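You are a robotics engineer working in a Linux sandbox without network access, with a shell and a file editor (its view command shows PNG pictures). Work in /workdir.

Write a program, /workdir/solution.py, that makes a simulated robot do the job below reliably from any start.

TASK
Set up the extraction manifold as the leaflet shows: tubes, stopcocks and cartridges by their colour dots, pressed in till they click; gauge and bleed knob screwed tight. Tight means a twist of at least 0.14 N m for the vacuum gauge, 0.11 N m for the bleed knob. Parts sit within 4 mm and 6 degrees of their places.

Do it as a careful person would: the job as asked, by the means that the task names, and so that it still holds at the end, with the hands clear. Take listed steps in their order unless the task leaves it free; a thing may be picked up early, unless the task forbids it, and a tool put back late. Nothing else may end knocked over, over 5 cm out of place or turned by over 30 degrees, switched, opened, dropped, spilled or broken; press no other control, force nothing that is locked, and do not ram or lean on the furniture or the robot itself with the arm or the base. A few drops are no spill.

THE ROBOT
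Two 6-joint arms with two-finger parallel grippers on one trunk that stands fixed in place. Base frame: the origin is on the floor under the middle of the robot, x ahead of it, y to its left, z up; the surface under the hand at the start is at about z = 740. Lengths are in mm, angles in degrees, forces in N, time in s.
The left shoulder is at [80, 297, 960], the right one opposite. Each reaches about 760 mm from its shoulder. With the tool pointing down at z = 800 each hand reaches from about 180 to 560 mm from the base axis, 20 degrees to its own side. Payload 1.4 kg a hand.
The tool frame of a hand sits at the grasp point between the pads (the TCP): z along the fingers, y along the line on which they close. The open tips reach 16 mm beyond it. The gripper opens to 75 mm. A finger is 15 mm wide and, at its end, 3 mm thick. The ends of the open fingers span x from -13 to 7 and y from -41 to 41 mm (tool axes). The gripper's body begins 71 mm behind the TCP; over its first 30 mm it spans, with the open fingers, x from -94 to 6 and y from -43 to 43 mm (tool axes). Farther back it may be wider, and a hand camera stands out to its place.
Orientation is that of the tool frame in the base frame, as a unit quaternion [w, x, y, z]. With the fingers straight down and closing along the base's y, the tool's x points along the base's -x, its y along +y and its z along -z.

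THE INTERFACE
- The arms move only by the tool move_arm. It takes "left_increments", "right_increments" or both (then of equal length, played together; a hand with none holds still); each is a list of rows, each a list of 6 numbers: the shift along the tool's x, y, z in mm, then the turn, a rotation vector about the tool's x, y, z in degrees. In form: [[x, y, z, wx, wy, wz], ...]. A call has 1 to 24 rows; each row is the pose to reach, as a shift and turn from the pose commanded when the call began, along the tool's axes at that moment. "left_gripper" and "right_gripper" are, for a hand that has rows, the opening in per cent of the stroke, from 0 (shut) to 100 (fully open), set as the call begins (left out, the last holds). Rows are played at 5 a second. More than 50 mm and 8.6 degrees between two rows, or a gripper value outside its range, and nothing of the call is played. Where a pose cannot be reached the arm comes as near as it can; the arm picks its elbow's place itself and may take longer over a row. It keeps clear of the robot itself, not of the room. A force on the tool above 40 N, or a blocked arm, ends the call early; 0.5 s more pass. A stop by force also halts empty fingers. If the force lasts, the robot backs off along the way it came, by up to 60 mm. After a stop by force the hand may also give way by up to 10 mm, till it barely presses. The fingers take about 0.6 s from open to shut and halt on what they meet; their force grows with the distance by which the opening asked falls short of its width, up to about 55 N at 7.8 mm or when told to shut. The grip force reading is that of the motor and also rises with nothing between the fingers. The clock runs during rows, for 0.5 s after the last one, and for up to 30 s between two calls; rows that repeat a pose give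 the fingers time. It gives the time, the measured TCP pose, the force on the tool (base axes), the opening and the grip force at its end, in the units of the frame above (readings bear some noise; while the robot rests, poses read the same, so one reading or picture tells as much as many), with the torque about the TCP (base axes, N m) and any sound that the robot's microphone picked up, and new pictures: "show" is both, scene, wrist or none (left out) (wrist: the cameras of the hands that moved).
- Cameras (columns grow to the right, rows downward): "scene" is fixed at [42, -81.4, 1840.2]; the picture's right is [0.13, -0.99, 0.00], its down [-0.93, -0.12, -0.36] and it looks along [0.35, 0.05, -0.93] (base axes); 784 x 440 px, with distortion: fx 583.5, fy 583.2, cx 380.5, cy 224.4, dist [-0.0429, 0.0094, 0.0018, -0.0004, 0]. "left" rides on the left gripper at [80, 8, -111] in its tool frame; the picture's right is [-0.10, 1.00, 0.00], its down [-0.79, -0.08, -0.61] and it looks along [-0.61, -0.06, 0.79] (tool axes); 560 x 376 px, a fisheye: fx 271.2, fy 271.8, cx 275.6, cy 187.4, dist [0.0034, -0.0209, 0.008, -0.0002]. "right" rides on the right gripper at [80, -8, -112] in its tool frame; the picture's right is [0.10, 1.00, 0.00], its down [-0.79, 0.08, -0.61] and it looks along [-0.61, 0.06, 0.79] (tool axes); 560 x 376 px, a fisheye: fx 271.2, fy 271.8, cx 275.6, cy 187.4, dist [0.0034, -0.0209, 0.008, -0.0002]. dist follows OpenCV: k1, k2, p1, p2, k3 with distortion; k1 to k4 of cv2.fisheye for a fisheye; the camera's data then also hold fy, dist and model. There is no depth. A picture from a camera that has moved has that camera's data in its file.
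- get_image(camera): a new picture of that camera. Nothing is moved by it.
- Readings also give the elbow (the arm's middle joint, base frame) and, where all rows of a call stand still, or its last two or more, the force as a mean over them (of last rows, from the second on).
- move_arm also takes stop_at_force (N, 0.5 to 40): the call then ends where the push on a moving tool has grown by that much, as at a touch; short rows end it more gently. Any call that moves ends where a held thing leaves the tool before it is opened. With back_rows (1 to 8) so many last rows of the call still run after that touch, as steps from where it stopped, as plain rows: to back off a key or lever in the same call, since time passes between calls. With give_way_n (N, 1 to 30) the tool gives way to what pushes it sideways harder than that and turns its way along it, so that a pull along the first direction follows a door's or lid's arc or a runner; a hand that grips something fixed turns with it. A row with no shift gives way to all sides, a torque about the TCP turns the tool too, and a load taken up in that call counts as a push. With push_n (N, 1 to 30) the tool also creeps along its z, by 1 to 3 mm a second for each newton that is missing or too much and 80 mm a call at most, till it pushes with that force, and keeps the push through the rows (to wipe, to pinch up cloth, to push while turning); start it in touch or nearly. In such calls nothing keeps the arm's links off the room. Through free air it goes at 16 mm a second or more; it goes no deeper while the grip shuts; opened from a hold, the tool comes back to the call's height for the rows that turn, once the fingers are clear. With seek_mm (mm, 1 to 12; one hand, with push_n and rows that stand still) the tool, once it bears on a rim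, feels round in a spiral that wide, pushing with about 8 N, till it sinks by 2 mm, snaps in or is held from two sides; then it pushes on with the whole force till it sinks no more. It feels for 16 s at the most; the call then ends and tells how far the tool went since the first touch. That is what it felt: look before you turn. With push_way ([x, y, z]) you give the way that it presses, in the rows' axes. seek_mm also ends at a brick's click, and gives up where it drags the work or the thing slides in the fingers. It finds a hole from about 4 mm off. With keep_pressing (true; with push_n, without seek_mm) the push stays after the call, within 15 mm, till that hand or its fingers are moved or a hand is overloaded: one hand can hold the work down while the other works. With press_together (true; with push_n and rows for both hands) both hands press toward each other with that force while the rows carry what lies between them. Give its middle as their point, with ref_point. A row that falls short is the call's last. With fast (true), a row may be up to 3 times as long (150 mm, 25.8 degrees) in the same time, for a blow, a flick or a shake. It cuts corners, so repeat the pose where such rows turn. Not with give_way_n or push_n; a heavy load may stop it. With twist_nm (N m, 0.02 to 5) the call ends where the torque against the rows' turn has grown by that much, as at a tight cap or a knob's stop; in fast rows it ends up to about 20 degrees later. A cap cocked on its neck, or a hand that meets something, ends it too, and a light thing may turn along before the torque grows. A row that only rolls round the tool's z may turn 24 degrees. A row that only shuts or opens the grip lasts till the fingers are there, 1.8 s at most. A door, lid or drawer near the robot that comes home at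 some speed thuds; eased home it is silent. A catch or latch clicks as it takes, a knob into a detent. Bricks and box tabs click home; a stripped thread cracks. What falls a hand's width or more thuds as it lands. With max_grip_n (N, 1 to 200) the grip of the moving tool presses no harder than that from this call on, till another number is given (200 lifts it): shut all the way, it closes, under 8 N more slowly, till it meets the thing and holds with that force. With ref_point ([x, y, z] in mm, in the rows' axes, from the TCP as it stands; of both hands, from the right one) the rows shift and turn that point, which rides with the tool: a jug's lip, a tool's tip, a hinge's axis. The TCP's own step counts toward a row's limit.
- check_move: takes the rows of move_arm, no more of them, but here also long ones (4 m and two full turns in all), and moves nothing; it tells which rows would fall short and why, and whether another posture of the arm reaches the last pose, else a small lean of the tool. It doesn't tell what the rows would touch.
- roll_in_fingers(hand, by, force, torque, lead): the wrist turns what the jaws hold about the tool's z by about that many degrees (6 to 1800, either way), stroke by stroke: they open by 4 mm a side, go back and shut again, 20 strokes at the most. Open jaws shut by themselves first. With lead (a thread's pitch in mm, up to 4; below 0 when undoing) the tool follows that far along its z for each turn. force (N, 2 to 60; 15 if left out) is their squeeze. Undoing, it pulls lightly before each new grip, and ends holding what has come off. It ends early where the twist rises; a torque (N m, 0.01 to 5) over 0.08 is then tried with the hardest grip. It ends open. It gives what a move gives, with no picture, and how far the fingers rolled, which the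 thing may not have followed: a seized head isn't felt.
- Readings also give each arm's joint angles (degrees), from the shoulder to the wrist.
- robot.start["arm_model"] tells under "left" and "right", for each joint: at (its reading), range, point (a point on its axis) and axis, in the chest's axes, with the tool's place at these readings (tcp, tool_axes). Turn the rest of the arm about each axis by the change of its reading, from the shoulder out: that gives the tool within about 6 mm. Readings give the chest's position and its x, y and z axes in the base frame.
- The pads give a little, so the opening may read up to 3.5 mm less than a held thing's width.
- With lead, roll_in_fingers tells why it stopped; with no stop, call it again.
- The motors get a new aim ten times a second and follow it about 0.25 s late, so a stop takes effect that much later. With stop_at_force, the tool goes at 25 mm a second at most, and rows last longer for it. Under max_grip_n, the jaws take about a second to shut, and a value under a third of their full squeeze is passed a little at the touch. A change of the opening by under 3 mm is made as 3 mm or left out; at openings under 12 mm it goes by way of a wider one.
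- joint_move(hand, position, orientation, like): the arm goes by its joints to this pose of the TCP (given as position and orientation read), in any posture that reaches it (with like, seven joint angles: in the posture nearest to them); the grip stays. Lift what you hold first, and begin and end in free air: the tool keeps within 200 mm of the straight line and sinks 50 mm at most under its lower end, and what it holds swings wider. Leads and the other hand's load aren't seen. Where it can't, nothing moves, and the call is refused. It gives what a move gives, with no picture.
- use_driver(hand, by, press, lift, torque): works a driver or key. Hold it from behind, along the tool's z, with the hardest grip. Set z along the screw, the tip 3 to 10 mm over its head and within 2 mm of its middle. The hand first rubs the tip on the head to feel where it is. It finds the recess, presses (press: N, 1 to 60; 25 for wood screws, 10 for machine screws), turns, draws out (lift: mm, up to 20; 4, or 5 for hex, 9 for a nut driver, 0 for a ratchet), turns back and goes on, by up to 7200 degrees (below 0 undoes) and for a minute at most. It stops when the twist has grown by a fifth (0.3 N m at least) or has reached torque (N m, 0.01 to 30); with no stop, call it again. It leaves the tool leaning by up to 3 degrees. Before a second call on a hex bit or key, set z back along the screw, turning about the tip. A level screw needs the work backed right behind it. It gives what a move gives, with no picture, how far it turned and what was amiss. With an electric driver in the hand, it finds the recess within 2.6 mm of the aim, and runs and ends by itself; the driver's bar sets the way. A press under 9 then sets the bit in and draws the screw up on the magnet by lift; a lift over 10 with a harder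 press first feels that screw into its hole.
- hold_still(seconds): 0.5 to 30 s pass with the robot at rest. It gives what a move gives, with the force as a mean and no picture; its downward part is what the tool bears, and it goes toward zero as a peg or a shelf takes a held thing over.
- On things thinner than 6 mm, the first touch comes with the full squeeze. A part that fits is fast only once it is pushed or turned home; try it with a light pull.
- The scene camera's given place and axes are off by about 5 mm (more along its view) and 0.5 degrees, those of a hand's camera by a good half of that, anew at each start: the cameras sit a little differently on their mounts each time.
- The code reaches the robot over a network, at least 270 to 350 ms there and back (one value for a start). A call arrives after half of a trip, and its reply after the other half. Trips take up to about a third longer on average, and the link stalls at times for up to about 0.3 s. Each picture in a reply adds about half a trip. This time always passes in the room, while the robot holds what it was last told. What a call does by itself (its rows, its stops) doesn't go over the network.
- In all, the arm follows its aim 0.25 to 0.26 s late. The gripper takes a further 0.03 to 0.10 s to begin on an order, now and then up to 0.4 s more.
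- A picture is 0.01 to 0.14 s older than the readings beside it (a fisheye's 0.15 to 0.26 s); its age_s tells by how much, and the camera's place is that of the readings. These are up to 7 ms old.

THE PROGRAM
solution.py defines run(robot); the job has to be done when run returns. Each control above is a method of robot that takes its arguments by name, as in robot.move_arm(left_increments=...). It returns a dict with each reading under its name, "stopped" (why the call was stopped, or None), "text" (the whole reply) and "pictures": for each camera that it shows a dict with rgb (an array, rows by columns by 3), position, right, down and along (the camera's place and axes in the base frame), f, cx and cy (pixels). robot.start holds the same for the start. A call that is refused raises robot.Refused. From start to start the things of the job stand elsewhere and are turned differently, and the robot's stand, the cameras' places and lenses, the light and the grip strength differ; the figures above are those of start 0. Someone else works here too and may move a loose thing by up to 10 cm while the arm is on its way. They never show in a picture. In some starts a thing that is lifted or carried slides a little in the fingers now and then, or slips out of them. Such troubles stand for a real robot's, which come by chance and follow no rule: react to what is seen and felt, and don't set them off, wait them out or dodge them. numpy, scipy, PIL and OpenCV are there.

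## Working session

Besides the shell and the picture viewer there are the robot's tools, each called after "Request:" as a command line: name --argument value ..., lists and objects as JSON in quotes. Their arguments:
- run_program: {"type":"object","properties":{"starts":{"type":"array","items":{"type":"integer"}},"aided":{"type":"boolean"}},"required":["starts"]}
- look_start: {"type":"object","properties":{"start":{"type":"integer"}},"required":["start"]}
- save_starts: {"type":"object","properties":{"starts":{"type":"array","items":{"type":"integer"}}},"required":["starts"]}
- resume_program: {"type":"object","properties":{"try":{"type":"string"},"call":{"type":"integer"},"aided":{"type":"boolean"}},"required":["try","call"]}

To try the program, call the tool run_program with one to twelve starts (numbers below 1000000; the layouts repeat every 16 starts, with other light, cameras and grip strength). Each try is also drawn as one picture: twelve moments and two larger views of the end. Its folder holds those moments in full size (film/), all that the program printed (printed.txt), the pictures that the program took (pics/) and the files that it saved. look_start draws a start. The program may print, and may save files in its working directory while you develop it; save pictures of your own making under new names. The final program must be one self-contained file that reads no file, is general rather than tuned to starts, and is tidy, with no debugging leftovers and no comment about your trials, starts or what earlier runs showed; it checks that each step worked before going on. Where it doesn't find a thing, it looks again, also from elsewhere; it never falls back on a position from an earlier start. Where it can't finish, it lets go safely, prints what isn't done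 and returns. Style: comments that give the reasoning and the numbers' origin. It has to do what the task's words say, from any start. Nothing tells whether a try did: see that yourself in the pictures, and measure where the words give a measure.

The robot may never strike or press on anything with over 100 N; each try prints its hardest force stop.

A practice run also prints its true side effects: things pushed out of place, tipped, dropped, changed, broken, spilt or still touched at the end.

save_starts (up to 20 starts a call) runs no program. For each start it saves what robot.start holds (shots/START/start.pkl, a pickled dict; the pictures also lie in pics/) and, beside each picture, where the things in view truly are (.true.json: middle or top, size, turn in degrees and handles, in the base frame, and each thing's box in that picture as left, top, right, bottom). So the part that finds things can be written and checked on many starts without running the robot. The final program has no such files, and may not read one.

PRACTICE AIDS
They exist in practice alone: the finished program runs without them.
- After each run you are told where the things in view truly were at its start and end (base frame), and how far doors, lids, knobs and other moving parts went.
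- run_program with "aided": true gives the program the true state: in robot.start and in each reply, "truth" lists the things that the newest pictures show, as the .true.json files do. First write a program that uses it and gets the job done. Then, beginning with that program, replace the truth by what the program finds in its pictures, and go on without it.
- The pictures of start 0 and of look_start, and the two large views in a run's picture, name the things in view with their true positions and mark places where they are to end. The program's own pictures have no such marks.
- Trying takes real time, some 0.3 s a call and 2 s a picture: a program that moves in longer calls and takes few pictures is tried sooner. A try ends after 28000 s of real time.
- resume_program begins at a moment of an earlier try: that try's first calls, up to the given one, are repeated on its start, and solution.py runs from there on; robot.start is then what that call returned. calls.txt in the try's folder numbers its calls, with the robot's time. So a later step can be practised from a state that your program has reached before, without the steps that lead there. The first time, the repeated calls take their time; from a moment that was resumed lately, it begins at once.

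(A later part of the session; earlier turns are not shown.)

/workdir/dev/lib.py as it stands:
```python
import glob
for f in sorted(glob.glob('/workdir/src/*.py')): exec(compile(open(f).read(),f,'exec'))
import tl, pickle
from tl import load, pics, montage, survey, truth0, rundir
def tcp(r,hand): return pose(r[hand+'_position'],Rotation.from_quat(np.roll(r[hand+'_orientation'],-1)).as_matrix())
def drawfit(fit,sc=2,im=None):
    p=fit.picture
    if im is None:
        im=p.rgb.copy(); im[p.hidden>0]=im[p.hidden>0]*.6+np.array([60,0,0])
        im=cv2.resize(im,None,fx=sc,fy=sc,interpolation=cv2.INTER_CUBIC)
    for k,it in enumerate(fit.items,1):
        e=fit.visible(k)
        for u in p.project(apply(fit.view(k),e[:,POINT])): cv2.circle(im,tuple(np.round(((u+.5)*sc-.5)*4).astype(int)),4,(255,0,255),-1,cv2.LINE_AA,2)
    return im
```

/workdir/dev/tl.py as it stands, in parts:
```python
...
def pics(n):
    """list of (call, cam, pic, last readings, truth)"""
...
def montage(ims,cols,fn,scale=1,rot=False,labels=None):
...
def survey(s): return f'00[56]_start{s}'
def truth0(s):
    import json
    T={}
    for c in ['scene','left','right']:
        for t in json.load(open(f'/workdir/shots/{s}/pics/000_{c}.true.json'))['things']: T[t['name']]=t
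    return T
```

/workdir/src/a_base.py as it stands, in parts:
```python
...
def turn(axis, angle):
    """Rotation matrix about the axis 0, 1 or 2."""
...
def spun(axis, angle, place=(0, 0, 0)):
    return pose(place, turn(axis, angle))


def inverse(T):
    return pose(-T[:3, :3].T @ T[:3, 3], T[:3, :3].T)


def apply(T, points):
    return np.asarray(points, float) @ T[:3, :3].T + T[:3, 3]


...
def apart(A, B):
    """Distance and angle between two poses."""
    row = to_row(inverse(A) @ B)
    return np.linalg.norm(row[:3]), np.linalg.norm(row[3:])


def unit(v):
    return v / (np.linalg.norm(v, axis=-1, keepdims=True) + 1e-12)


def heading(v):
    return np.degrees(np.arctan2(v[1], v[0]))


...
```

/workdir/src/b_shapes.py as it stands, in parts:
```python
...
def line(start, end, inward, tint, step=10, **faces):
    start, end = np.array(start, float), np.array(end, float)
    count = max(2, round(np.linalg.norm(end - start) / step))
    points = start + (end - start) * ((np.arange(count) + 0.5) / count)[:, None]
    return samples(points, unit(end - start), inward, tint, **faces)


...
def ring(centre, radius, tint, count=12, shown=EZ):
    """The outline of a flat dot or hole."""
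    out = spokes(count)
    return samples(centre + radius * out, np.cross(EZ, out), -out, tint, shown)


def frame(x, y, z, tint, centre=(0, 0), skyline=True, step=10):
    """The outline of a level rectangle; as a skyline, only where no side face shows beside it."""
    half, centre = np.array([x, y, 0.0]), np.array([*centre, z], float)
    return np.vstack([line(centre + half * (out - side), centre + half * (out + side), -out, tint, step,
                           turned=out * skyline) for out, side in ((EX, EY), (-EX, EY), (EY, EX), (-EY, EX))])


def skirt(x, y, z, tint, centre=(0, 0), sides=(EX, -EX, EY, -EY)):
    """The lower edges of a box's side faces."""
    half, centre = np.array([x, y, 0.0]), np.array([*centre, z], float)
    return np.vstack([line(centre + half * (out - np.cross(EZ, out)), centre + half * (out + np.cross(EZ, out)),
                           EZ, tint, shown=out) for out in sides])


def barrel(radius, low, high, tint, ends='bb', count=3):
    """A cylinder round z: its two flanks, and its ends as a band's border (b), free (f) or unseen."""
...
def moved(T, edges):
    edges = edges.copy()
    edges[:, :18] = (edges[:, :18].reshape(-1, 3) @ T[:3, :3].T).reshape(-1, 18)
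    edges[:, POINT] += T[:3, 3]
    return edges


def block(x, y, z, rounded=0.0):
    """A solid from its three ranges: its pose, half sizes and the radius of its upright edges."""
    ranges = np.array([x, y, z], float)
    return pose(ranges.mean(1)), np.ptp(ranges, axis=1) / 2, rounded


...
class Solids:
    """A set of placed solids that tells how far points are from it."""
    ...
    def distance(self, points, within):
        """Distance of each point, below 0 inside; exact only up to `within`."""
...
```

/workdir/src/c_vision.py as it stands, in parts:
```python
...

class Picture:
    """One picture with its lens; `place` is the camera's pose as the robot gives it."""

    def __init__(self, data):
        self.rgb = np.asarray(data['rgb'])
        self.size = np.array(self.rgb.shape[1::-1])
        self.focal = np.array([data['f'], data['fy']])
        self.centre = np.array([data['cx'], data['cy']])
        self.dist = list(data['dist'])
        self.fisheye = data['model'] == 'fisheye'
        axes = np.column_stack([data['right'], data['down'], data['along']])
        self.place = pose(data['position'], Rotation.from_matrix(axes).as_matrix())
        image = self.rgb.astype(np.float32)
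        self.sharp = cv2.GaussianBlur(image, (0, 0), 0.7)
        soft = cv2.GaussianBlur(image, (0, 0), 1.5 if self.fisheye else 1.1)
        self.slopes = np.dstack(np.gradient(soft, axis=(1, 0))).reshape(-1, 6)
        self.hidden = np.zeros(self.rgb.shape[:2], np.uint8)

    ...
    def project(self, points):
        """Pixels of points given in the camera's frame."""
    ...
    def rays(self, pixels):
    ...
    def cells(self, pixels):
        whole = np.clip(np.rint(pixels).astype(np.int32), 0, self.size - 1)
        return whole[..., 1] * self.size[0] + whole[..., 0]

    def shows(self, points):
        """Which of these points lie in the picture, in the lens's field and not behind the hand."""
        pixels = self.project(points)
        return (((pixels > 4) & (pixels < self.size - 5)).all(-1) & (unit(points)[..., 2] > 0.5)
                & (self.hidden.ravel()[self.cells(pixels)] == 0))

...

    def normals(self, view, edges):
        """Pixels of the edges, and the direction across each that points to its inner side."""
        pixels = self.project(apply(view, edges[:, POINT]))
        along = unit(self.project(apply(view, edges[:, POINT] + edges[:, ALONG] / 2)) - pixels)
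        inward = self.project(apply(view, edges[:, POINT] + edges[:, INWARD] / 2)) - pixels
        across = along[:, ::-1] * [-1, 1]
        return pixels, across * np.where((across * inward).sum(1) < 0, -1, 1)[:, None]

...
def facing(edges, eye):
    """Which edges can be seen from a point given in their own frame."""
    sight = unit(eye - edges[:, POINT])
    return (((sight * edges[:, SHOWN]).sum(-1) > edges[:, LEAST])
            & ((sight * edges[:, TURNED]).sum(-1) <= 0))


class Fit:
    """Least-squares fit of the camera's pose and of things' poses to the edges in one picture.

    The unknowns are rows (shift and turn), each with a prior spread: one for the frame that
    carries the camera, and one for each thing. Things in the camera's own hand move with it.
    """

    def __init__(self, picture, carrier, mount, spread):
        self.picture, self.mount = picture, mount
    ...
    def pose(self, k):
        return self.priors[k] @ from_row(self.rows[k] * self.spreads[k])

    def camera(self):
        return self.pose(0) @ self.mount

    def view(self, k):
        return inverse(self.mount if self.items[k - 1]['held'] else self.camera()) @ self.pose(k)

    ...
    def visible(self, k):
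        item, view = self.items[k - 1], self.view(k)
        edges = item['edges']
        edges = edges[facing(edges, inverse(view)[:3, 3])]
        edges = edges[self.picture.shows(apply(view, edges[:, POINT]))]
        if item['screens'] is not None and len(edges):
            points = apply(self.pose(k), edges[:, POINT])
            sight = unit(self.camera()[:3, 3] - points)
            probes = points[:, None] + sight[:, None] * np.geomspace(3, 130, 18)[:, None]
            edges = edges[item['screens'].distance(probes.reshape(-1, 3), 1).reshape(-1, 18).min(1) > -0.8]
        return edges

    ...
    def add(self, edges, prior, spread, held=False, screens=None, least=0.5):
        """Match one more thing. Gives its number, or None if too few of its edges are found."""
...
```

View /workdir/v/a.png

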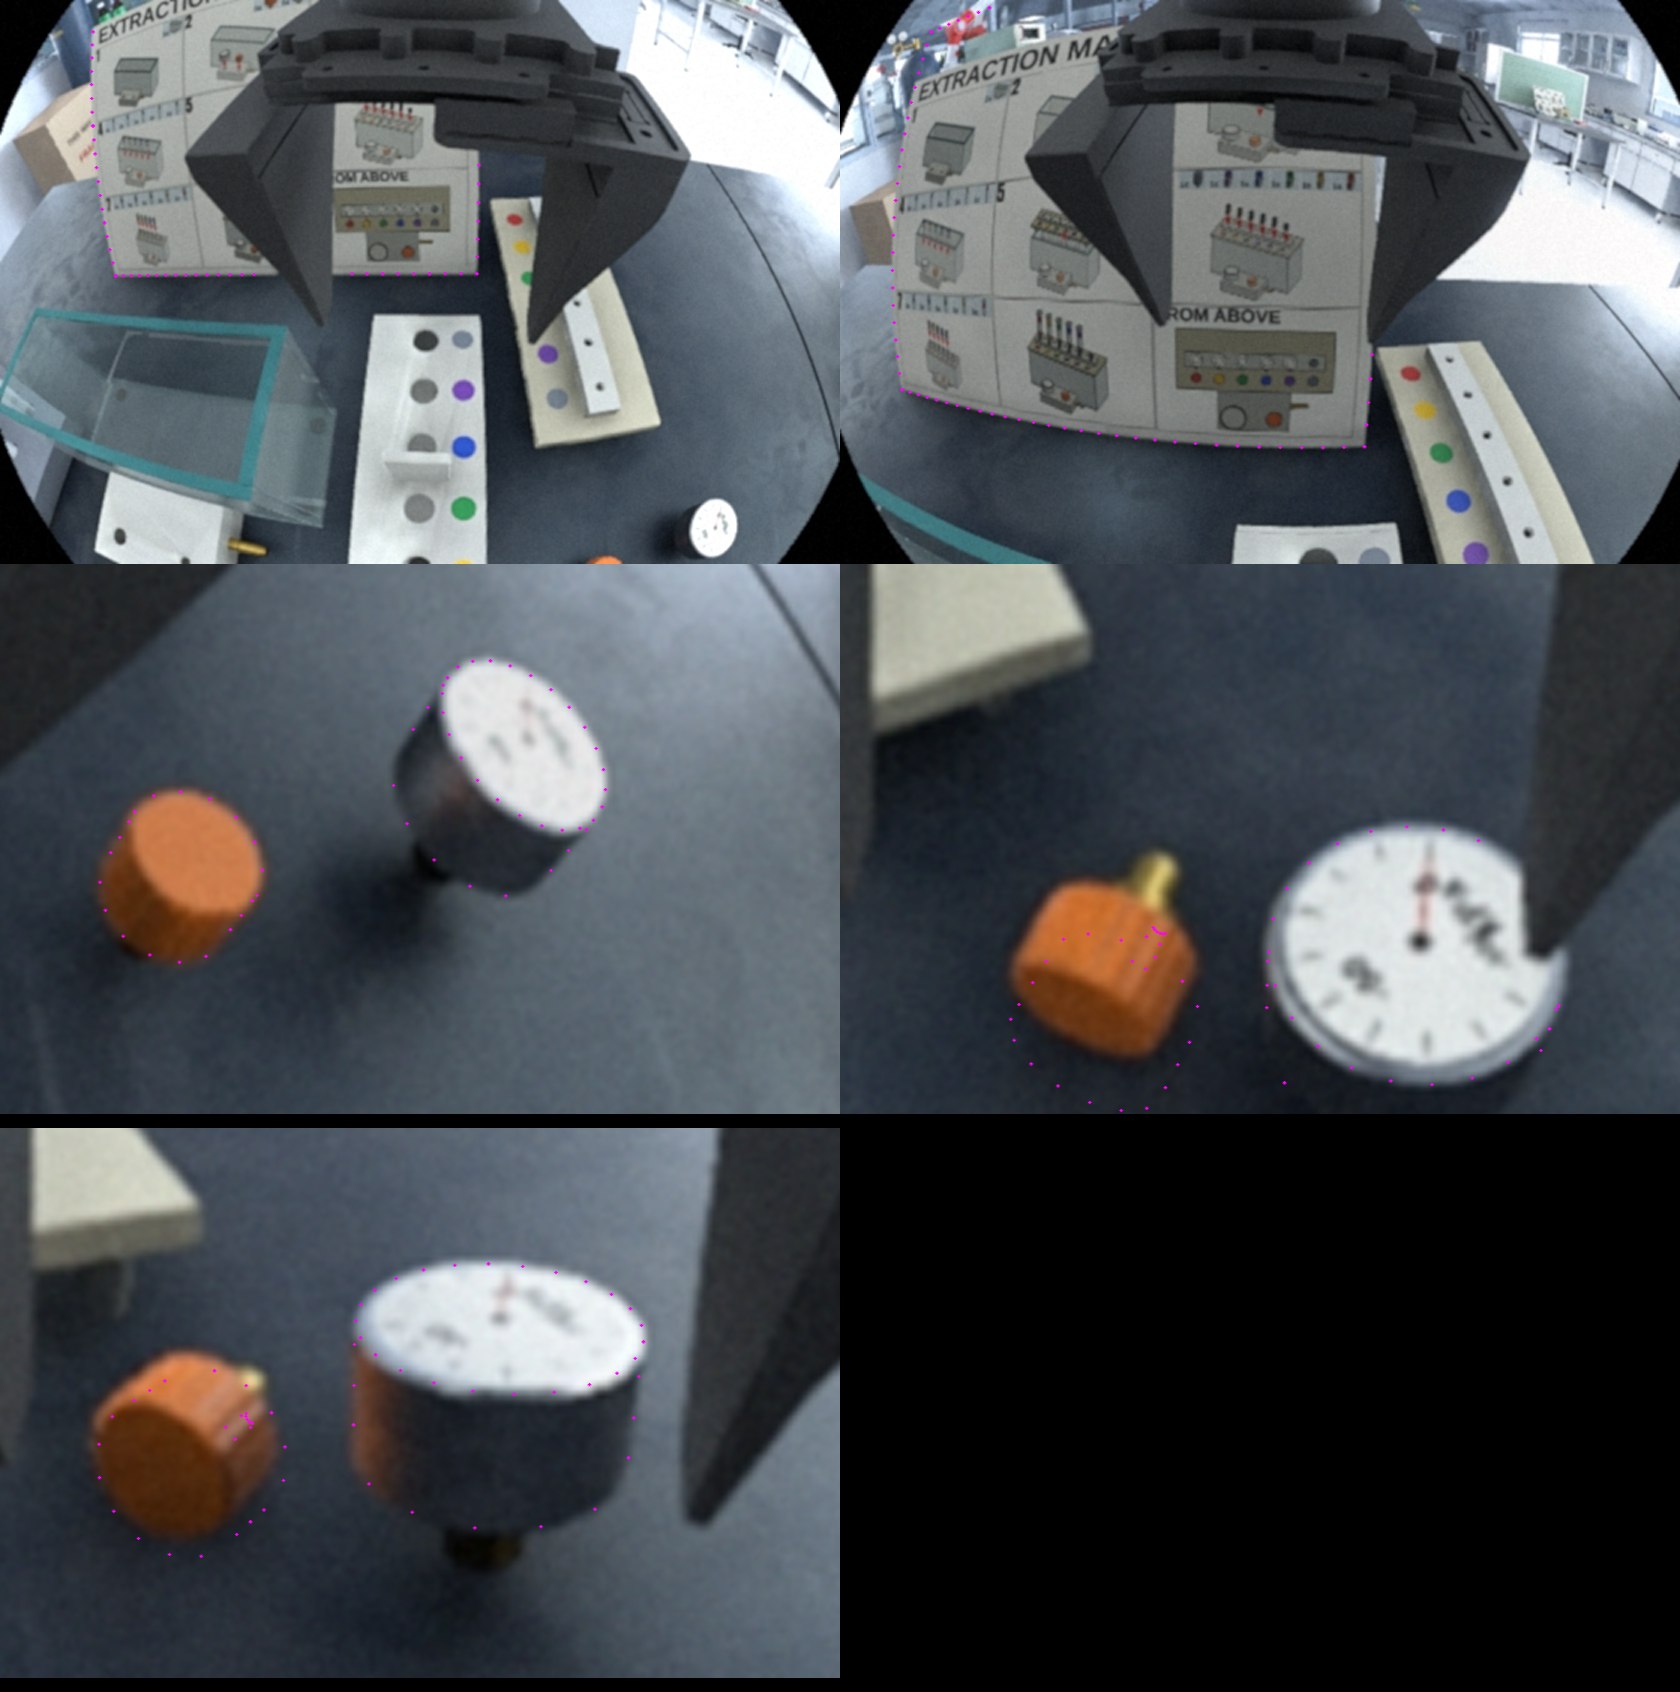

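```bash
cd /workdir/dev; cat > t3.py <<'E'
from bag import *
ims=[]
for s,uv in [(6,(556,256)),(8,(459,257)),(12,(391,361)),(15,(350,334))]:
    P=pics(survey(s)); sc=Picture([p for p in P if p[1]=='scene'][-1][2]); d=sc.place[:3,:3]@sc.rays(uv); X=sc.place[:3,3]+d*(758-sc.place[2,3])/d[2]; print(s,X)
    row=[]
    for i,c,p,r,_ in [p for p in P if p[1]=='scene'][-1:]+[p for p in P if p[1]!='scene']:
        q=Picture(p); Pc=apply(inverse(q.place),X[None])
        if q.shows(Pc)[0]:
            u=q.project(Pc)[0]; w=int(q.focal[0]*55/np.linalg.norm(Pc))
            row.append(cv2.resize(cv2.getRectSubPix(q.rgb,(2*w,2*w),tuple(u)),(300,300),interpolation=cv2.INTER_CUBIC))
    ims+=(row+[row[0]*0]*5)[:5]
montage(ims,5,'a')
E
python3 t3.py
```

```text
6 [ 227.48 -391.71  758.  ]
8 [ 391.89 -345.53  758.  ]
12 [ 287.2  -390.67  758.  ]
15 [ 220.34 -236.52  758.  ]
```

View /workdir/v/a.png

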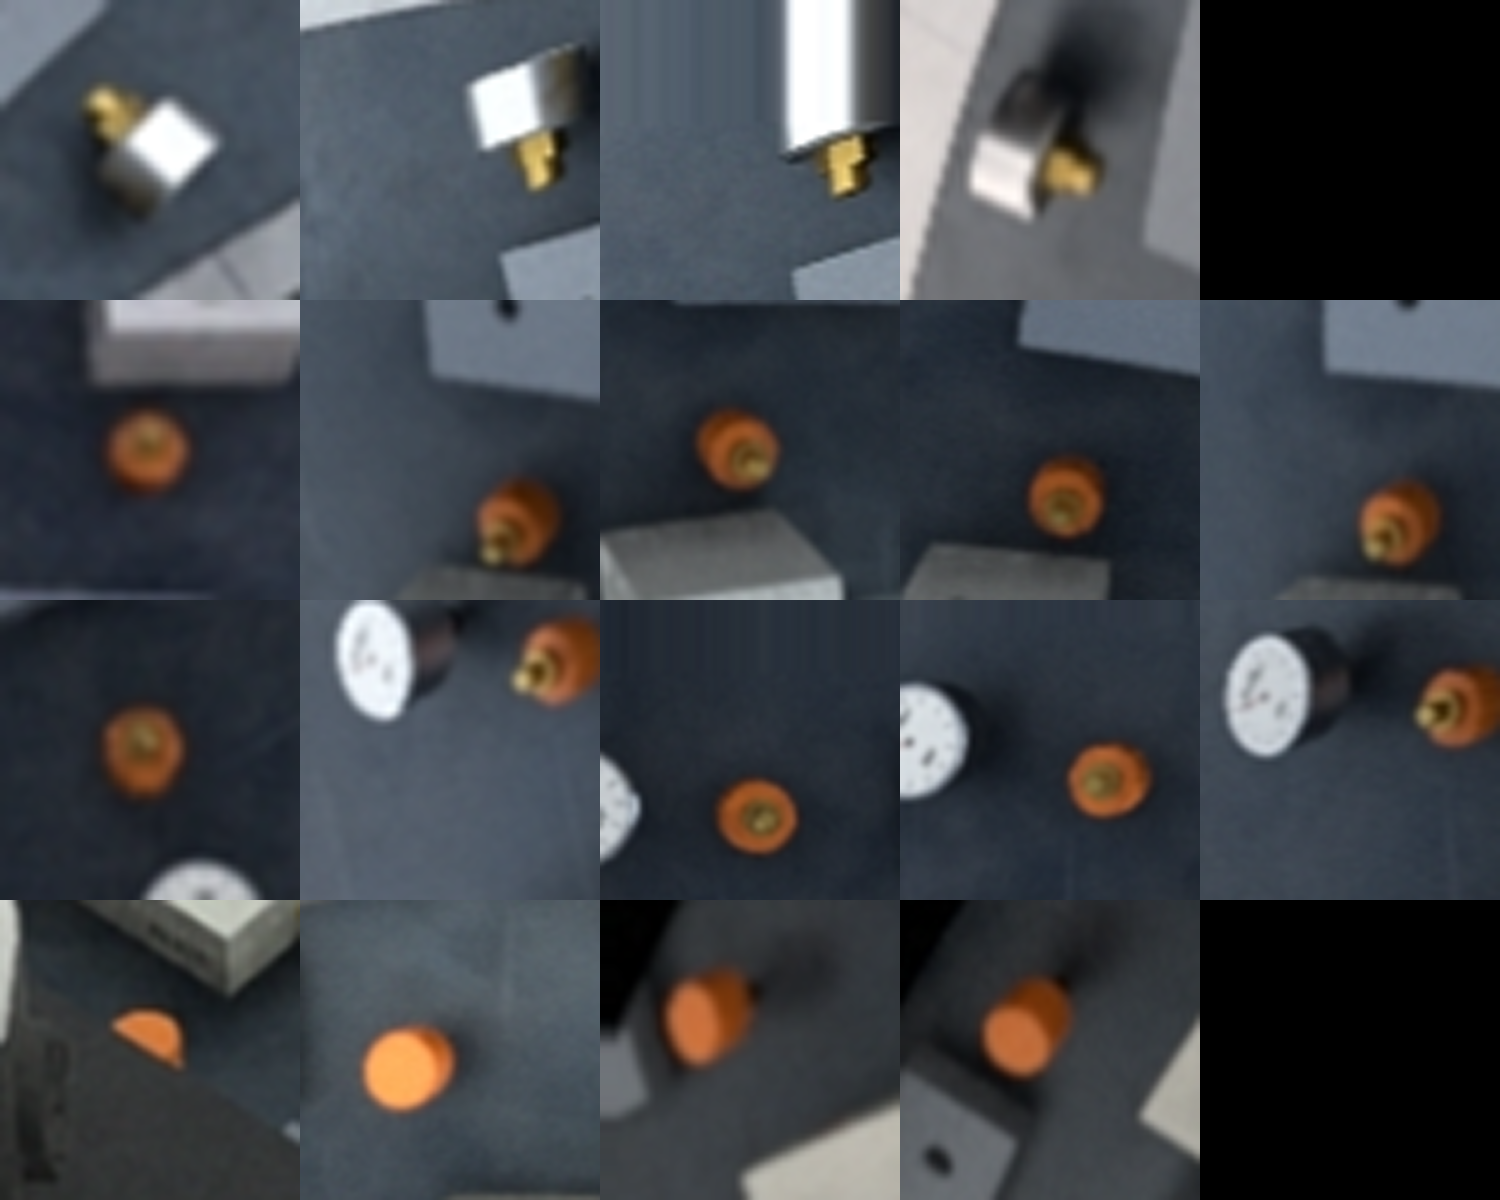

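```bash
cd /workdir/src; cat > b_things.py <<'E'
# ---------------------------------------------------------------- the kit

# Frames: x runs from the red dot to the grey one, dots and levers face -y, z = 0 is the foot.
# The sizes were measured on the kit with the cameras.
COLOURS = ('red', 'yellow', 'green', 'blue', 'purple')
PORTS = dict(zip(COLOURS + ('grey',), 36 * (np.arange(6) - 2.5)))
TANK_FLOOR, TANK_RIM, BLOCK_TOP, RACK_TOP, LID_UNDER, LID_TOP, TRAY_TOP = 7, 122, 32, 60, 20, 42, 30
VALVE_HOLES = {'gauge': (-32, -93.3), 'knob': (32, -93.3)}
# Rows of the tray: their y, the height of a part's foot in them, and the radius of their holes.
TRAY_ROWS = {'tube': (48, 4, 8.8), 'cartridge': (0, 4, 8.8), 'stopcock': (-48, 22, 2.6)}
TRAY_X = 42 * (np.arange(6) - 2.5)


def tank_shape():
    teal, centre = np.array(TINTS['teal']), (0, -79.7)
    edges = [frame(118.3, 45.2, TANK_RIM, teal, skyline=False), frame(111, 38, TANK_RIM, -teal, skyline=False),
             frame(56.3, 34.6, BLOCK_TOP, LIGHT, centre, step=7), skirt(56.3, 34.6, 1, LIGHT, centre, (EX, -EX, -EY)),
             ring((*VALVE_HOLES['gauge'], BLOCK_TOP), 6.5, -LIGHT), ring((*VALVE_HOLES['knob'], BLOCK_TOP), 4, -LIGHT)]
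    glass = [block((-118.3, 118.3), y, (0, TANK_RIM)) for y in ((-45.2, -38), (38, 45.2))]
    glass += [block(x, (-45.2, 45.2), (0, TANK_RIM)) for x in ((-118.3, -111), (111, 118.3))]
    solids = [block((-56.3, 56.3), (-114.3, -45), (0, BLOCK_TOP)), block((56, 86), (-85, -74), (10, 22))]
    return edges, solids, glass


def rack_shape():
    edges = [frame(109, 36.3, RACK_TOP, LIGHT), skirt(109, 36.3, 0, LIGHT, sides=(EX, -EX))]
    for colour, x in PORTS.items():
        edges += [ring((x, -24.2, RACK_TOP), 6.7, TINTS[colour], 10), ring((x, 0, RACK_TOP), 8.5, -LIGHT, 10)]
    return edges, [block((-109, 109), (-36, 36), (0, RACK_TOP)), block((-3, 3), (-15, 15), (RACK_TOP, 108))], []


def lid_shape():
    edges = [frame(122, 48, 30, LIGHT), skirt(122, 48, LID_UNDER, LIGHT), frame(109, 12.2, LID_TOP, (-0.6, -0.6, 1.3))]
    for colour, x in PORTS.items():
        edges += [ring((x, -29.2, 30), 7.6, TINTS[colour], 10), ring((x, 0, LID_TOP), 2.8, -LIGHT, 8)]
    solids = [block((-122, 122), (-48, 48), (LID_UNDER, 30)), block((-109, 109), (-12, 12), (30, LID_TOP))]
    return edges, solids, [block((-109, 109), (-36, 36), (0, LID_UNDER))]


def tray_shape():
    return [frame(128, 70, TRAY_TOP, LIGHT, skyline=False)], [block((-128, 128), (-70, 70), (0, TRAY_TOP))], []


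def stand_shape():
    edges = [frame(65, 28, 15, LIGHT, skyline=False, step=7), ring((-32, 0, 15), 7, -LIGHT), ring((32, 0, 15), 4.4, -LIGHT)]
    return edges, [block((-65, 65), (-28, 28), (0, 15))], []


def leaflet_shape():
    sheet = spun(0, 60, (0, 0, 3))
    edges = [line((-211, 0, 0), (211, 0, 0), EY, LIGHT)]
    edges += [line((x, 0, 0), (x, 150, 0), -np.sign(x) * EX, LIGHT) for x in (-211, 211)]
    board = block((-211, 211), (0, 350), (-8, 0))
    return [moved(sheet, np.vstack(edges))], [(sheet @ board[0], *board[1:]), block((-211, 211), (0, 160), (0, 6))], []


def tube_shape(colour=None):
    edges = [barrel(8.1, 40, 100, LIGHT, '-f'), barrel(8.1, 8, 40, LIGHT, '--')]
    if colour:
        edges.append(barrel(8.1, 78.2, 96, TINTS[colour]))
    return edges, [], [rod(8, 0, 100)]


def cartridge_shape(colour=None):
    edges = [barrel(10.5, 72.5, 74, LIGHT, '-f', 1), barrel(7.7, 11, 44, LIGHT, '--', 5), barrel(2, 0, 8, LIGHT, 'f-', 2)]
    if colour:
        edges.append(barrel(7.8, 44.4, 64, TINTS[colour]))
    return edges, [rod(7.8, 9, 73), rod(10.5, 72.5, 74), rod(2, 0, 9)], []


def stopcock_shape(colour=None):
    edges = [ring((0, 0, 35), 2.7, -LIGHT, 8)]
    if colour:
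        edges.append(barrel(5.9, 26, 34.7, TINTS[colour], 'bf', 2))
    return edges, [rod(6, 8, 35), rod(2, 0, 8), block((-3.5, 3.5), (-15, 0), (10, 25))], []


def plug_shape():
    return [ring((0, 0, 26), 5.7, LIGHT), barrel(5.7, 8, 25, -LIGHT, 'b-', 2)], [rod(5.7, 8, 26), rod(2, 0, 8)], []


def gauge_shape():
    edges = [ring((0, 0, 39.6), 20.7, LIGHT, 28), barrel(6, 0, 10, TINTS['brass'], 'f-', 2)]
    return edges, [rod(21, 18, 40), rod(9, 10, 18), rod(6, 0, 10)], []


def knob_shape():
    edges = [barrel(13, 14, 28, TINTS['orange'], 'ff'), barrel(3.6, 0, 9, TINTS['brass'], 'f-', 2)]
    return edges, [rod(13, 14, 28), rod(3.6, 0, 14)], []


SHAPES = dict(tank=tank_shape, rack=rack_shape, lid=lid_shape, tray=tray_shape, stand=stand_shape,
              leaflet=leaflet_shape, tube=tube_shape, cartridge=cartridge_shape, stopcock=stopcock_shape,
              plug=plug_shape, gauge=gauge_shape, knob=knob_shape)


E
cd ../dev; cat > t4.py <<'E'
from bag import *
# colour statistics at known places in scene pictures and wrist pictures
import colorsys
rows={}
for s in range(16):
    T=truth0(s); P=pics(survey(s)); p=Picture([p for p in P if p[1]=='scene'][-1][2])
    hsv=cv2.cvtColor(p.sharp/255,cv2.COLOR_RGB2HSV)
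    out=[]
    for n,z,y in(('lid',30,-29.2),('rack',60,-24.2)):
        t=T['manifold '+n]; O=spun(2,t['yaw'],t['centre'][:2]+[740])
        f=Fit(p,p.place,np.eye(4),[4,4,7,.5,.5,.5]); k=f.add(np.vstack(SHAPES[n]()[0]),O,[0]*6,least=.3)
        out.append((round(f.last['share'],2),f.last['count']))
        if k:
            for c,x in PORTS.items():
                u=p.project(apply(f.view(1),[[x,y,z]])); rows.setdefault(n+c,[]).append(hsv.reshape(-1,3)[p.cells(u)[0]])
    print(s,out,f.rows[0],p.place[:3,3],p.focal)
for k,v in rows.items(): print(k,np.min(v,0),np.median(v,0),np.max(v,0))
E
python3 t4.py
```

```text
0 [(0.87, 165), (0.88, 138)] [ 0.47  0.5   0.22 -1.19  0.8   0.37] [  42.   -81.4 1840.2] [583.5 583.2]
1 [(0.88, 176), (0.94, 147)] [ 0.07  0.06 -0.01 -0.09  0.25  0.59] [  56.7  -68.4 1860. ] [583.5 583.2]
2 [(0.9, 180), (0.8, 125)] [ 0.42 -0.16  0.23  0.08  0.62  0.19] [ 170.1  767.6 1444.3] [583.5 583.2]
3 [(0.85, 171), (0.97, 144)] [-0.19  0.21  0.07 -0.43 -0.72  1.13] [  33.3  270.8 2208.1] [583.5 583.2]
4 [(0.85, 171), (0.99, 147)] [ 0.01  0.23 -0.16 -0.59 -0.01 -0.51] [ 189.2  -95.4 1906.9] [583.5 583.2]
5 [(0.88, 178), (0.96, 149)] [-0.07  0.2   0.7  -0.36 -0.34  0.92] [  55.9 -224.5 1923.6] [468.8 468.6]
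6 [(0.88, 178), (0.94, 146)] [-0.39  0.27  0.36 -0.64 -1.2  -0.05] [ 129.7  173.7 1942.7] [514.8 514.5]
7 [(0.88, 178), (0.92, 137)] [ 0.07  0.2  -0.39 -0.62  0.31 -0.28] [ -36.  -487.6 2121.3] [570.6 570.4]
8 [(0.94, 171), (0.92, 143)] [-0.31 -0.22  0.35  0.83 -0.82  0.81] [ -58.5  -85.3 2274.6] [583.5 583.2]
9 [(0.89, 170), (0.95, 146)] [ 0.37  0.05  0.44 -0.28  1.   -0.31] [ -58.8 -104.1 2205.3] [583.5 583.2]
10 [(0.93, 188), (0.92, 137)] [ 0.01  0.69  0.27 -1.54 -0.24  0.  ] [ 223.4 -108.8 1868.2] [454.5 454.2]
11 [(0.88, 167), (0.99, 147)] [ 0.24 -0.05  0.12  0.09  0.42 -0.65] [ 311.6 -184.2 1860.2] [462.3 462.1]
12 [(0.84, 168), (0.91, 136)] [ 0.3  -0.35 -0.48  0.4   0.3  -1.05] [ 153.8 -584.8 1647.4] [392.8 392.6]
13 [(0.89, 170), (0.96, 143)] [-0.    0.03  0.09 -0.14 -0.11 -0.33] [ -66.7 -166.3 2177.9] [583.5 583.2]
14 [(0.87, 175), (0.91, 142)] [ 0.08  0.34 -0.35 -0.65  0.38  0.11] [  60.7   27.1 1936.5] [569.8 569.5]
15 [(0.88, 168), (0.88, 131)] [ 0.24 -0.26  0.25  0.41  0.54  0.85] [-296.4 -716.1 1553.1] [583.5 583.2]
lidred [0.64 0.25 0.51] [3.16 0.64 0.69] [359.43   0.72   0.83]
lidyellow [44.52  0.44  0.62] [47.31  0.74  0.84] [49.95  0.82  0.97]
lidgreen [128.1    0.3    0.39] [135.92   0.56   0.54] [143.2    0.63   0.66]
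lidblue [224.83   0.44   0.49] [226.15   0.65   0.69] [229.33   0.7    0.83]
lidpurple [261.98   0.33   0.44] [267.74   0.51   0.62] [276.31   0.55   0.76]
lidgrey [27.38  0.01  0.4 ] [206.11   0.09   0.56] [223.98   0.18   0.66]
rackred [0.52 0.41 0.53] [2.78 0.62 0.73] [359.82   0.69   0.88]
rackyellow [43.91  0.44  0.68] [47.59  0.69  0.86] [51.99  0.76  0.99]
rackgreen [131.81   0.34   0.4 ] [138.91   0.59   0.54] [147.13   0.65   0.67]
rackblue [223.08   0.37   0.5 ] [226.43   0.66   0.65] [229.     0.73   0.84]
rackpurple [257.98   0.3    0.5 ] [266.93   0.5    0.64] [275.97   0.57   0.8 ]
rackgrey [160.88   0.01   0.45] [210.83   0.1    0.57] [337.77   0.18   0.71]
```

```bash
cd /workdir/src; python3 - <<'E'
s=open('b_things.py').read()
s=s.replace("""    edges = [barrel(13, 14, 28, TINTS['orange'], 'ff'), barrel(3.6, 0, 9, TINTS['brass'], 'f-', 2)]
""","""    edges = [barrel(13, 14, 28, TINTS['orange'], 'ff'), barrel(3.8, 0, 6, TINTS['brass'], 'f-', 1),
             ring((0, 0, 13.5), 6, (-1, 0.7, 0.3), 14, -EZ)]
    edges[1][:, LEAST] += 2 * (edges[1][:, SHOWN][:, 2] < 0)
""")
s=s.rstrip('\n')+'''


def on_side(radius, middle, slant=0.0):
    return spun(1, 90 - slant, (0, 0, radius)) @ pose((0, 0, -middle))


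# The ways in which a thing can rest on the bench; those not named only stand.
RESTS = {'gauge': [pose(), on_side(21, 29), spun(1, 180, (0, 0, 40))],
         'knob': [pose(), on_side(13, 21), spun(1, 180, (0, 0, 28))],
         'cartridge': [on_side(9.1, 41, 2.5)], 'tube': [on_side(8, 50)],
         'stopcock': [on_side(6, 21) @ spun(2, roll) for roll in (-15, -90, -165)], 'plug': [on_side(5.7, 17)]}


class Thing:
    """A part of the kit and what is known of it."""

    def __init__(self, kind, colour=None):
        self.kind = kind
        self.pose = None
        self.doubt = 10.0
        self.seat = None
        self.holder = None
        self.done = False
        self.paint(colour)

    def paint(self, colour):
        self.colour = colour
        self.name = f'{colour} {self.kind}' if colour else self.kind
        edges, self.opaque, self.clear = SHAPES[self.kind](*[colour] * (self.kind in TRAY_ROWS))
        self.edges = np.vstack(edges)

    def solids(self, at=None, clear=True):
        at = self.pose if at is None else at
        return [(at @ T, half, rounded) for T, half, rounded in self.opaque + self.clear * clear]

    def marks(self):
        """Points of the thing by whose colour it can be picked out of a picture."""
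        if self.kind in ('rack', 'lid'):
            y, z = (-24.2, RACK_TOP) if self.kind == 'rack' else (-29.2, 30)
            return [((PORTS[colour], y, z), colour) for colour in ('red', 'green', 'purple')]
        height = dict(tube=87, cartridge=54, stopcock=30).get(self.kind)
        if height:
            return [((0, 0, height), self.colour)]
        return dict(tank=[((0, -41.6, TANK_RIM), 'teal'), ((0, 41.6, TANK_RIM), 'teal')],
                    tray=[((105, 20, TRAY_TOP), 'pale')], stand=[((0, 0, 15), 'pale')],
                    leaflet=[((-195, 8, 17), 'pale')], plug=[((0, 0, 17), 'pale')],
                    gauge=[((0, 0, 39), 'pale'), ((0, 0, 8), 'yellow')], knob=[((0, 0, 21), 'orange')])[self.kind]


'''
open('b_things.py','w').write(s)
s=open('c_vision.py').read()
s=s.replace('''    def normals(self, view, edges):''','''    def is_colour(self, pixels, colour):
        """Whether these pixels have the colour; 'pale' is anything well brighter than most of them."""
        hue, depth, value = self.hsv[self.cells(pixels)].T
        if colour == 'pale':
            return value > 1.3 * np.percentile(value, 35)
        middle, width, least = HUES[colour]
        return (np.abs((hue - middle + 180) % 360 - 180) < width) & (depth > least) & (value > 0.2)

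    def normals(self, view, edges):''')
s=s.replace('''        self.hidden = np.zeros''','''        self.hsv = cv2.cvtColor(self.sharp / 255, cv2.COLOR_RGB2HSV).reshape(-1, 3)
        self.hidden = np.zeros''')
s=s.replace('''class Picture:''','''# The middle and half width of each hue, and its least saturation; the bench is a dull blue.
HUES = {'red': (0, 12, 0.3), 'orange': (22, 11, 0.45), 'yellow': (47, 13, 0.33), 'green': (137, 24, 0.25),
        'teal': (182, 17, 0.2), 'blue': (228, 11, 0.45), 'purple': (269, 20, 0.25)}


class Picture:''')
s=s.rstrip('\n')+'''


def candidates(picture, camera, edges, marks, rest, area, screens):
    """The likeliest few poses of a thing that rests in this way somewhere in the area.

    Each spot of the right colour is tried as one of the thing's marks, at every heading.
    """
    view, eye = inverse(camera), camera[:3, 3]
    edges = moved(rest, edges)
    round_thing = abs(rest[2, 2]) > 0.9 and np.abs(edges[:, :2]).max() < 25
    turns = np.array([turn(2, a) for a in ([0] if round_thing else range(0, 360, 3 if edges[:, 0].max() > 60 else 9))])
    soft, found = picture.sharp.reshape(-1, 3), []
    for point, colour in marks:
        point = apply(rest, point)
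        spots = np.stack(np.meshgrid(np.arange(*area[0], 4.0), np.arange(*area[1], 4.0), BENCH + point[2]), -1)
        spots = spots.reshape(-1, 3)[picture.shows(apply(view, spots.reshape(-1, 3)))]
        if len(spots):
            spots = spots[picture.is_colour(picture.project(apply(view, spots)), colour)]
        if len(spots):
            spots = spots[~screened(spots, eye, screens, -2, 0.1)]
        if not len(spots):
            continue
        if len(spots) * len(turns) > 150000:
            spots = spots[(np.rint(spots[:, :2] / 4) % 2 == 0).all(1)]
        for axes in turns:
            origins = spots - axes @ point
            shown = edges[facing(edges, (eye - origins.mean(0)) @ axes)]
            scores = np.zeros(len(origins))
            # A few edges weed out most spots; all of them then rank the rest.
            for count, kept in ((16, 40), (90, 2)):
                some = shown[np.linspace(0, len(shown) - 1, min(count, len(shown))).astype(int)]
                steps = some[:, POINT] + np.array([3.0, -3.0])[:, None, None] * some[:, INWARD]
                seen = apply(view, origins)[:, None, None] + steps @ (view[:3, :3] @ axes).T
                colours = soft[picture.cells(picture.project(seen.astype(np.float32)))]
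                contrast = ((colours[:, 0] - colours[:, 1]) * some[:, TINT]).sum(-1)
                scores = (contrast / (np.abs(contrast) + 15)).mean(1)
                best = np.argsort(-scores)[:kept]
                origins, scores = origins[best], scores[best]
            found += [(score, pose(origin, axes) @ rest) for score, origin in zip(scores, origins)]
    chosen = []
    for score, T in sorted(found, key=lambda pair: -pair[0])[:60]:
        if score > 0.15 and len(chosen) < 3 and all(max(apart(T, other)) > 15 for other in chosen):
            chosen.append(T)
    return chosen


'''
s=s.replace('''        if item['screens'] is not None and len(edges):
            points = apply(self.pose(k), edges[:, POINT])
            sight = unit(self.camera()[:3, 3] - points)
            probes = points[:, None] + sight[:, None] * np.geomspace(3, 130, 18)[:, None]
            edges = edges[item['screens'].distance(probes.reshape(-1, 3), 1).reshape(-1, 18).min(1) > -0.8]
''','''        if item['screens'] is not None and len(edges):
            # The screens were placed round the thing's expected pose, so the test is made there.
            at = self.priors[0] @ self.priors[k] if item['held'] else self.priors[k]
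            edges = edges[~screened(apply(at, edges[:, POINT]), apply(at, inverse(view)[:3, 3]), item['screens'])]
''')
s=s.replace('''class Fit:''','''def screened(points, eye, screens, depth=0.8, first=3.0):
    """Whether the line of sight to each point runs through a solid, by more than the depth."""
    steps = np.r_[first, np.arange(6, 40, 4), np.arange(40, 130, 7)]
    probes = points[:, None] + unit(eye - points)[:, None] * steps[:, None]
    return screens.distance(probes.reshape(-1, 3), 3).reshape(len(points), -1).min(1) < -depth


class Fit:''')
open('c_vision.py','w').write(s)
E
cd ../dev; cat > t5.py <<'E'
from bag import *
import time,sys
AREA=((160,900),(-740,680))
def scan(p,thing,known,extra=None):
    scr=Solids([s for t in known for s in t.solids(clear=t.kind!='tank')]); best=None
    edges=thing.edges if extra is None else np.vstack([thing.edges,extra])
    for ri,rest in enumerate(RESTS.get(thing.kind,[pose()])):
        for T in candidates(p,p.place,edges,thing.marks(),rest,AREA,scr):
            base=T@inverse(rest)
            f=Fit(p,p.place,np.eye(4),[.1]*3+[.01]*3); k=f.add(moved(rest,edges),base,[4,4,2,0,0,2.5 if thing.kind not in RESTS else 8],screens=Solids([s for t in known for s in t.solids(clear=False)]),least=.2)
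            if k:
                it=f.last; sc=it['count']*(2-1/it['share'])
                if best is None or sc>best[0]: second=best; best=(sc,it['share'],it['count'],ri,f.pose(1)@rest,f)
    return best
out={};ims=[]
for s in map(int,sys.argv[1:]):
    P=pics(survey(s)); p=Picture([p for p in P if p[1]=='scene'][-1][2]); known=[]; im=None; msg=''; t0=time.time()
    for kind,col in [('tank',None),('rack',None),('lid',None),('leaflet',None),('tray',None),('stand',None),('gauge',None),('knob',None),('cartridge','blue' if s in(5,10) else 'purple')]:
        t=Thing(kind,col); extra=None; parts=[]
        if kind=='tray':
            for kk,(y,z,r) in TRAY_ROWS.items():
                for x in TRAY_X[:5]: q=Thing(kk); q.pose=pose((x,y,z)); parts.append(q)
            extra=np.vstack([moved(q.pose,q.edges[q.edges[:,2]+q.pose[2,3]>45]) for q in parts])
        b=scan(p,t,known,extra)
        if b is None: msg+=f' {kind}:None'; continue
        t.pose=b[4]; known.append(t); msg+=f' {kind}:{b[1]:.2f}/{b[2]}/{b[3]}'; im=drawfit(b[5],1,im)
        for q in parts: q.pose=t.pose@q.pose; known.append(q)
    print(s,msg,round(time.time()-t0,1)); ims.append(im)
montage(ims,2,'a')
E
python3 t5.py 0 2 3 5 6 8 12 15
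```

```text
0  tank:0.99/196/0 rack:0.89/139/0 lid:0.87/166/0 leaflet:0.61/44/0 tray:0.85/196/0 stand:1.00/78/0 gauge:0.82/27/0 knob:0.63/17/1 cartridge:0.85/40/0 12.6
2  tank:0.88/170/0 rack:0.79/123/0 lid:0.88/175/0 leaflet:0.92/66/0 tray:0.69/159/0 stand:1.00/78/0 gauge:0.74/28/0 knob:0.63/17/0 cartridge:0.83/39/0 12.2
3  tank:1.00/194/0 rack:0.97/144/0 lid:0.85/171/0 leaflet:0.99/71/0 tray:0.84/193/0 stand:1.00/78/0 gauge:1.00/11/2 knob:0.70/16/0 cartridge:0.70/23/0 13.9
5  tank:0.88/165/0 rack:0.94/147/0 lid:0.90/182/0 leaflet:None tray:0.90/208/0 stand:1.00/78/0 gauge:0.78/28/0 knob:0.74/17/0 cartridge:0.53/25/0 13.0
6  tank:0.91/177/0 rack:0.91/142/0 lid:0.89/180/0 leaflet:None tray:0.83/192/0 stand:1.00/78/0 gauge:0.73/8/1 knob:0.61/14/0 cartridge:0.74/35/0 14.0
8  tank:0.92/172/0 rack:0.94/146/0 lid:0.94/189/0 leaflet:None tray:0.82/190/0 stand:1.00/78/0 gauge:0.82/28/0 knob:0.63/17/1 cartridge:0.64/30/0 15.8
12  tank:0.81/157/0 rack:0.85/127/0 lid:0.77/154/0 leaflet:0.58/42/0 tray:0.79/181/0 stand:0.97/76/0 gauge:0.83/10/1 knob:0.62/13/0 cartridge:0.57/27/0 12.3
15  tank:0.91/176/0 rack:0.85/127/0 lid:0.84/160/0 leaflet:0.26/19/0 tray:None stand:0.42/33/0 gauge:0.82/9/2 knob:0.50/9/1 cartridge:0.62/29/0 12.5/workdir/src/c_vision.py:281: RuntimeWarning: Mean of empty slice.
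  scores = (contrast / (np.abs(contrast) + 15)).mean(1)
numpy/_core/_methods.py:136: RuntimeWarning: invalid value encountered in divide
  ret = um.true_divide(
```

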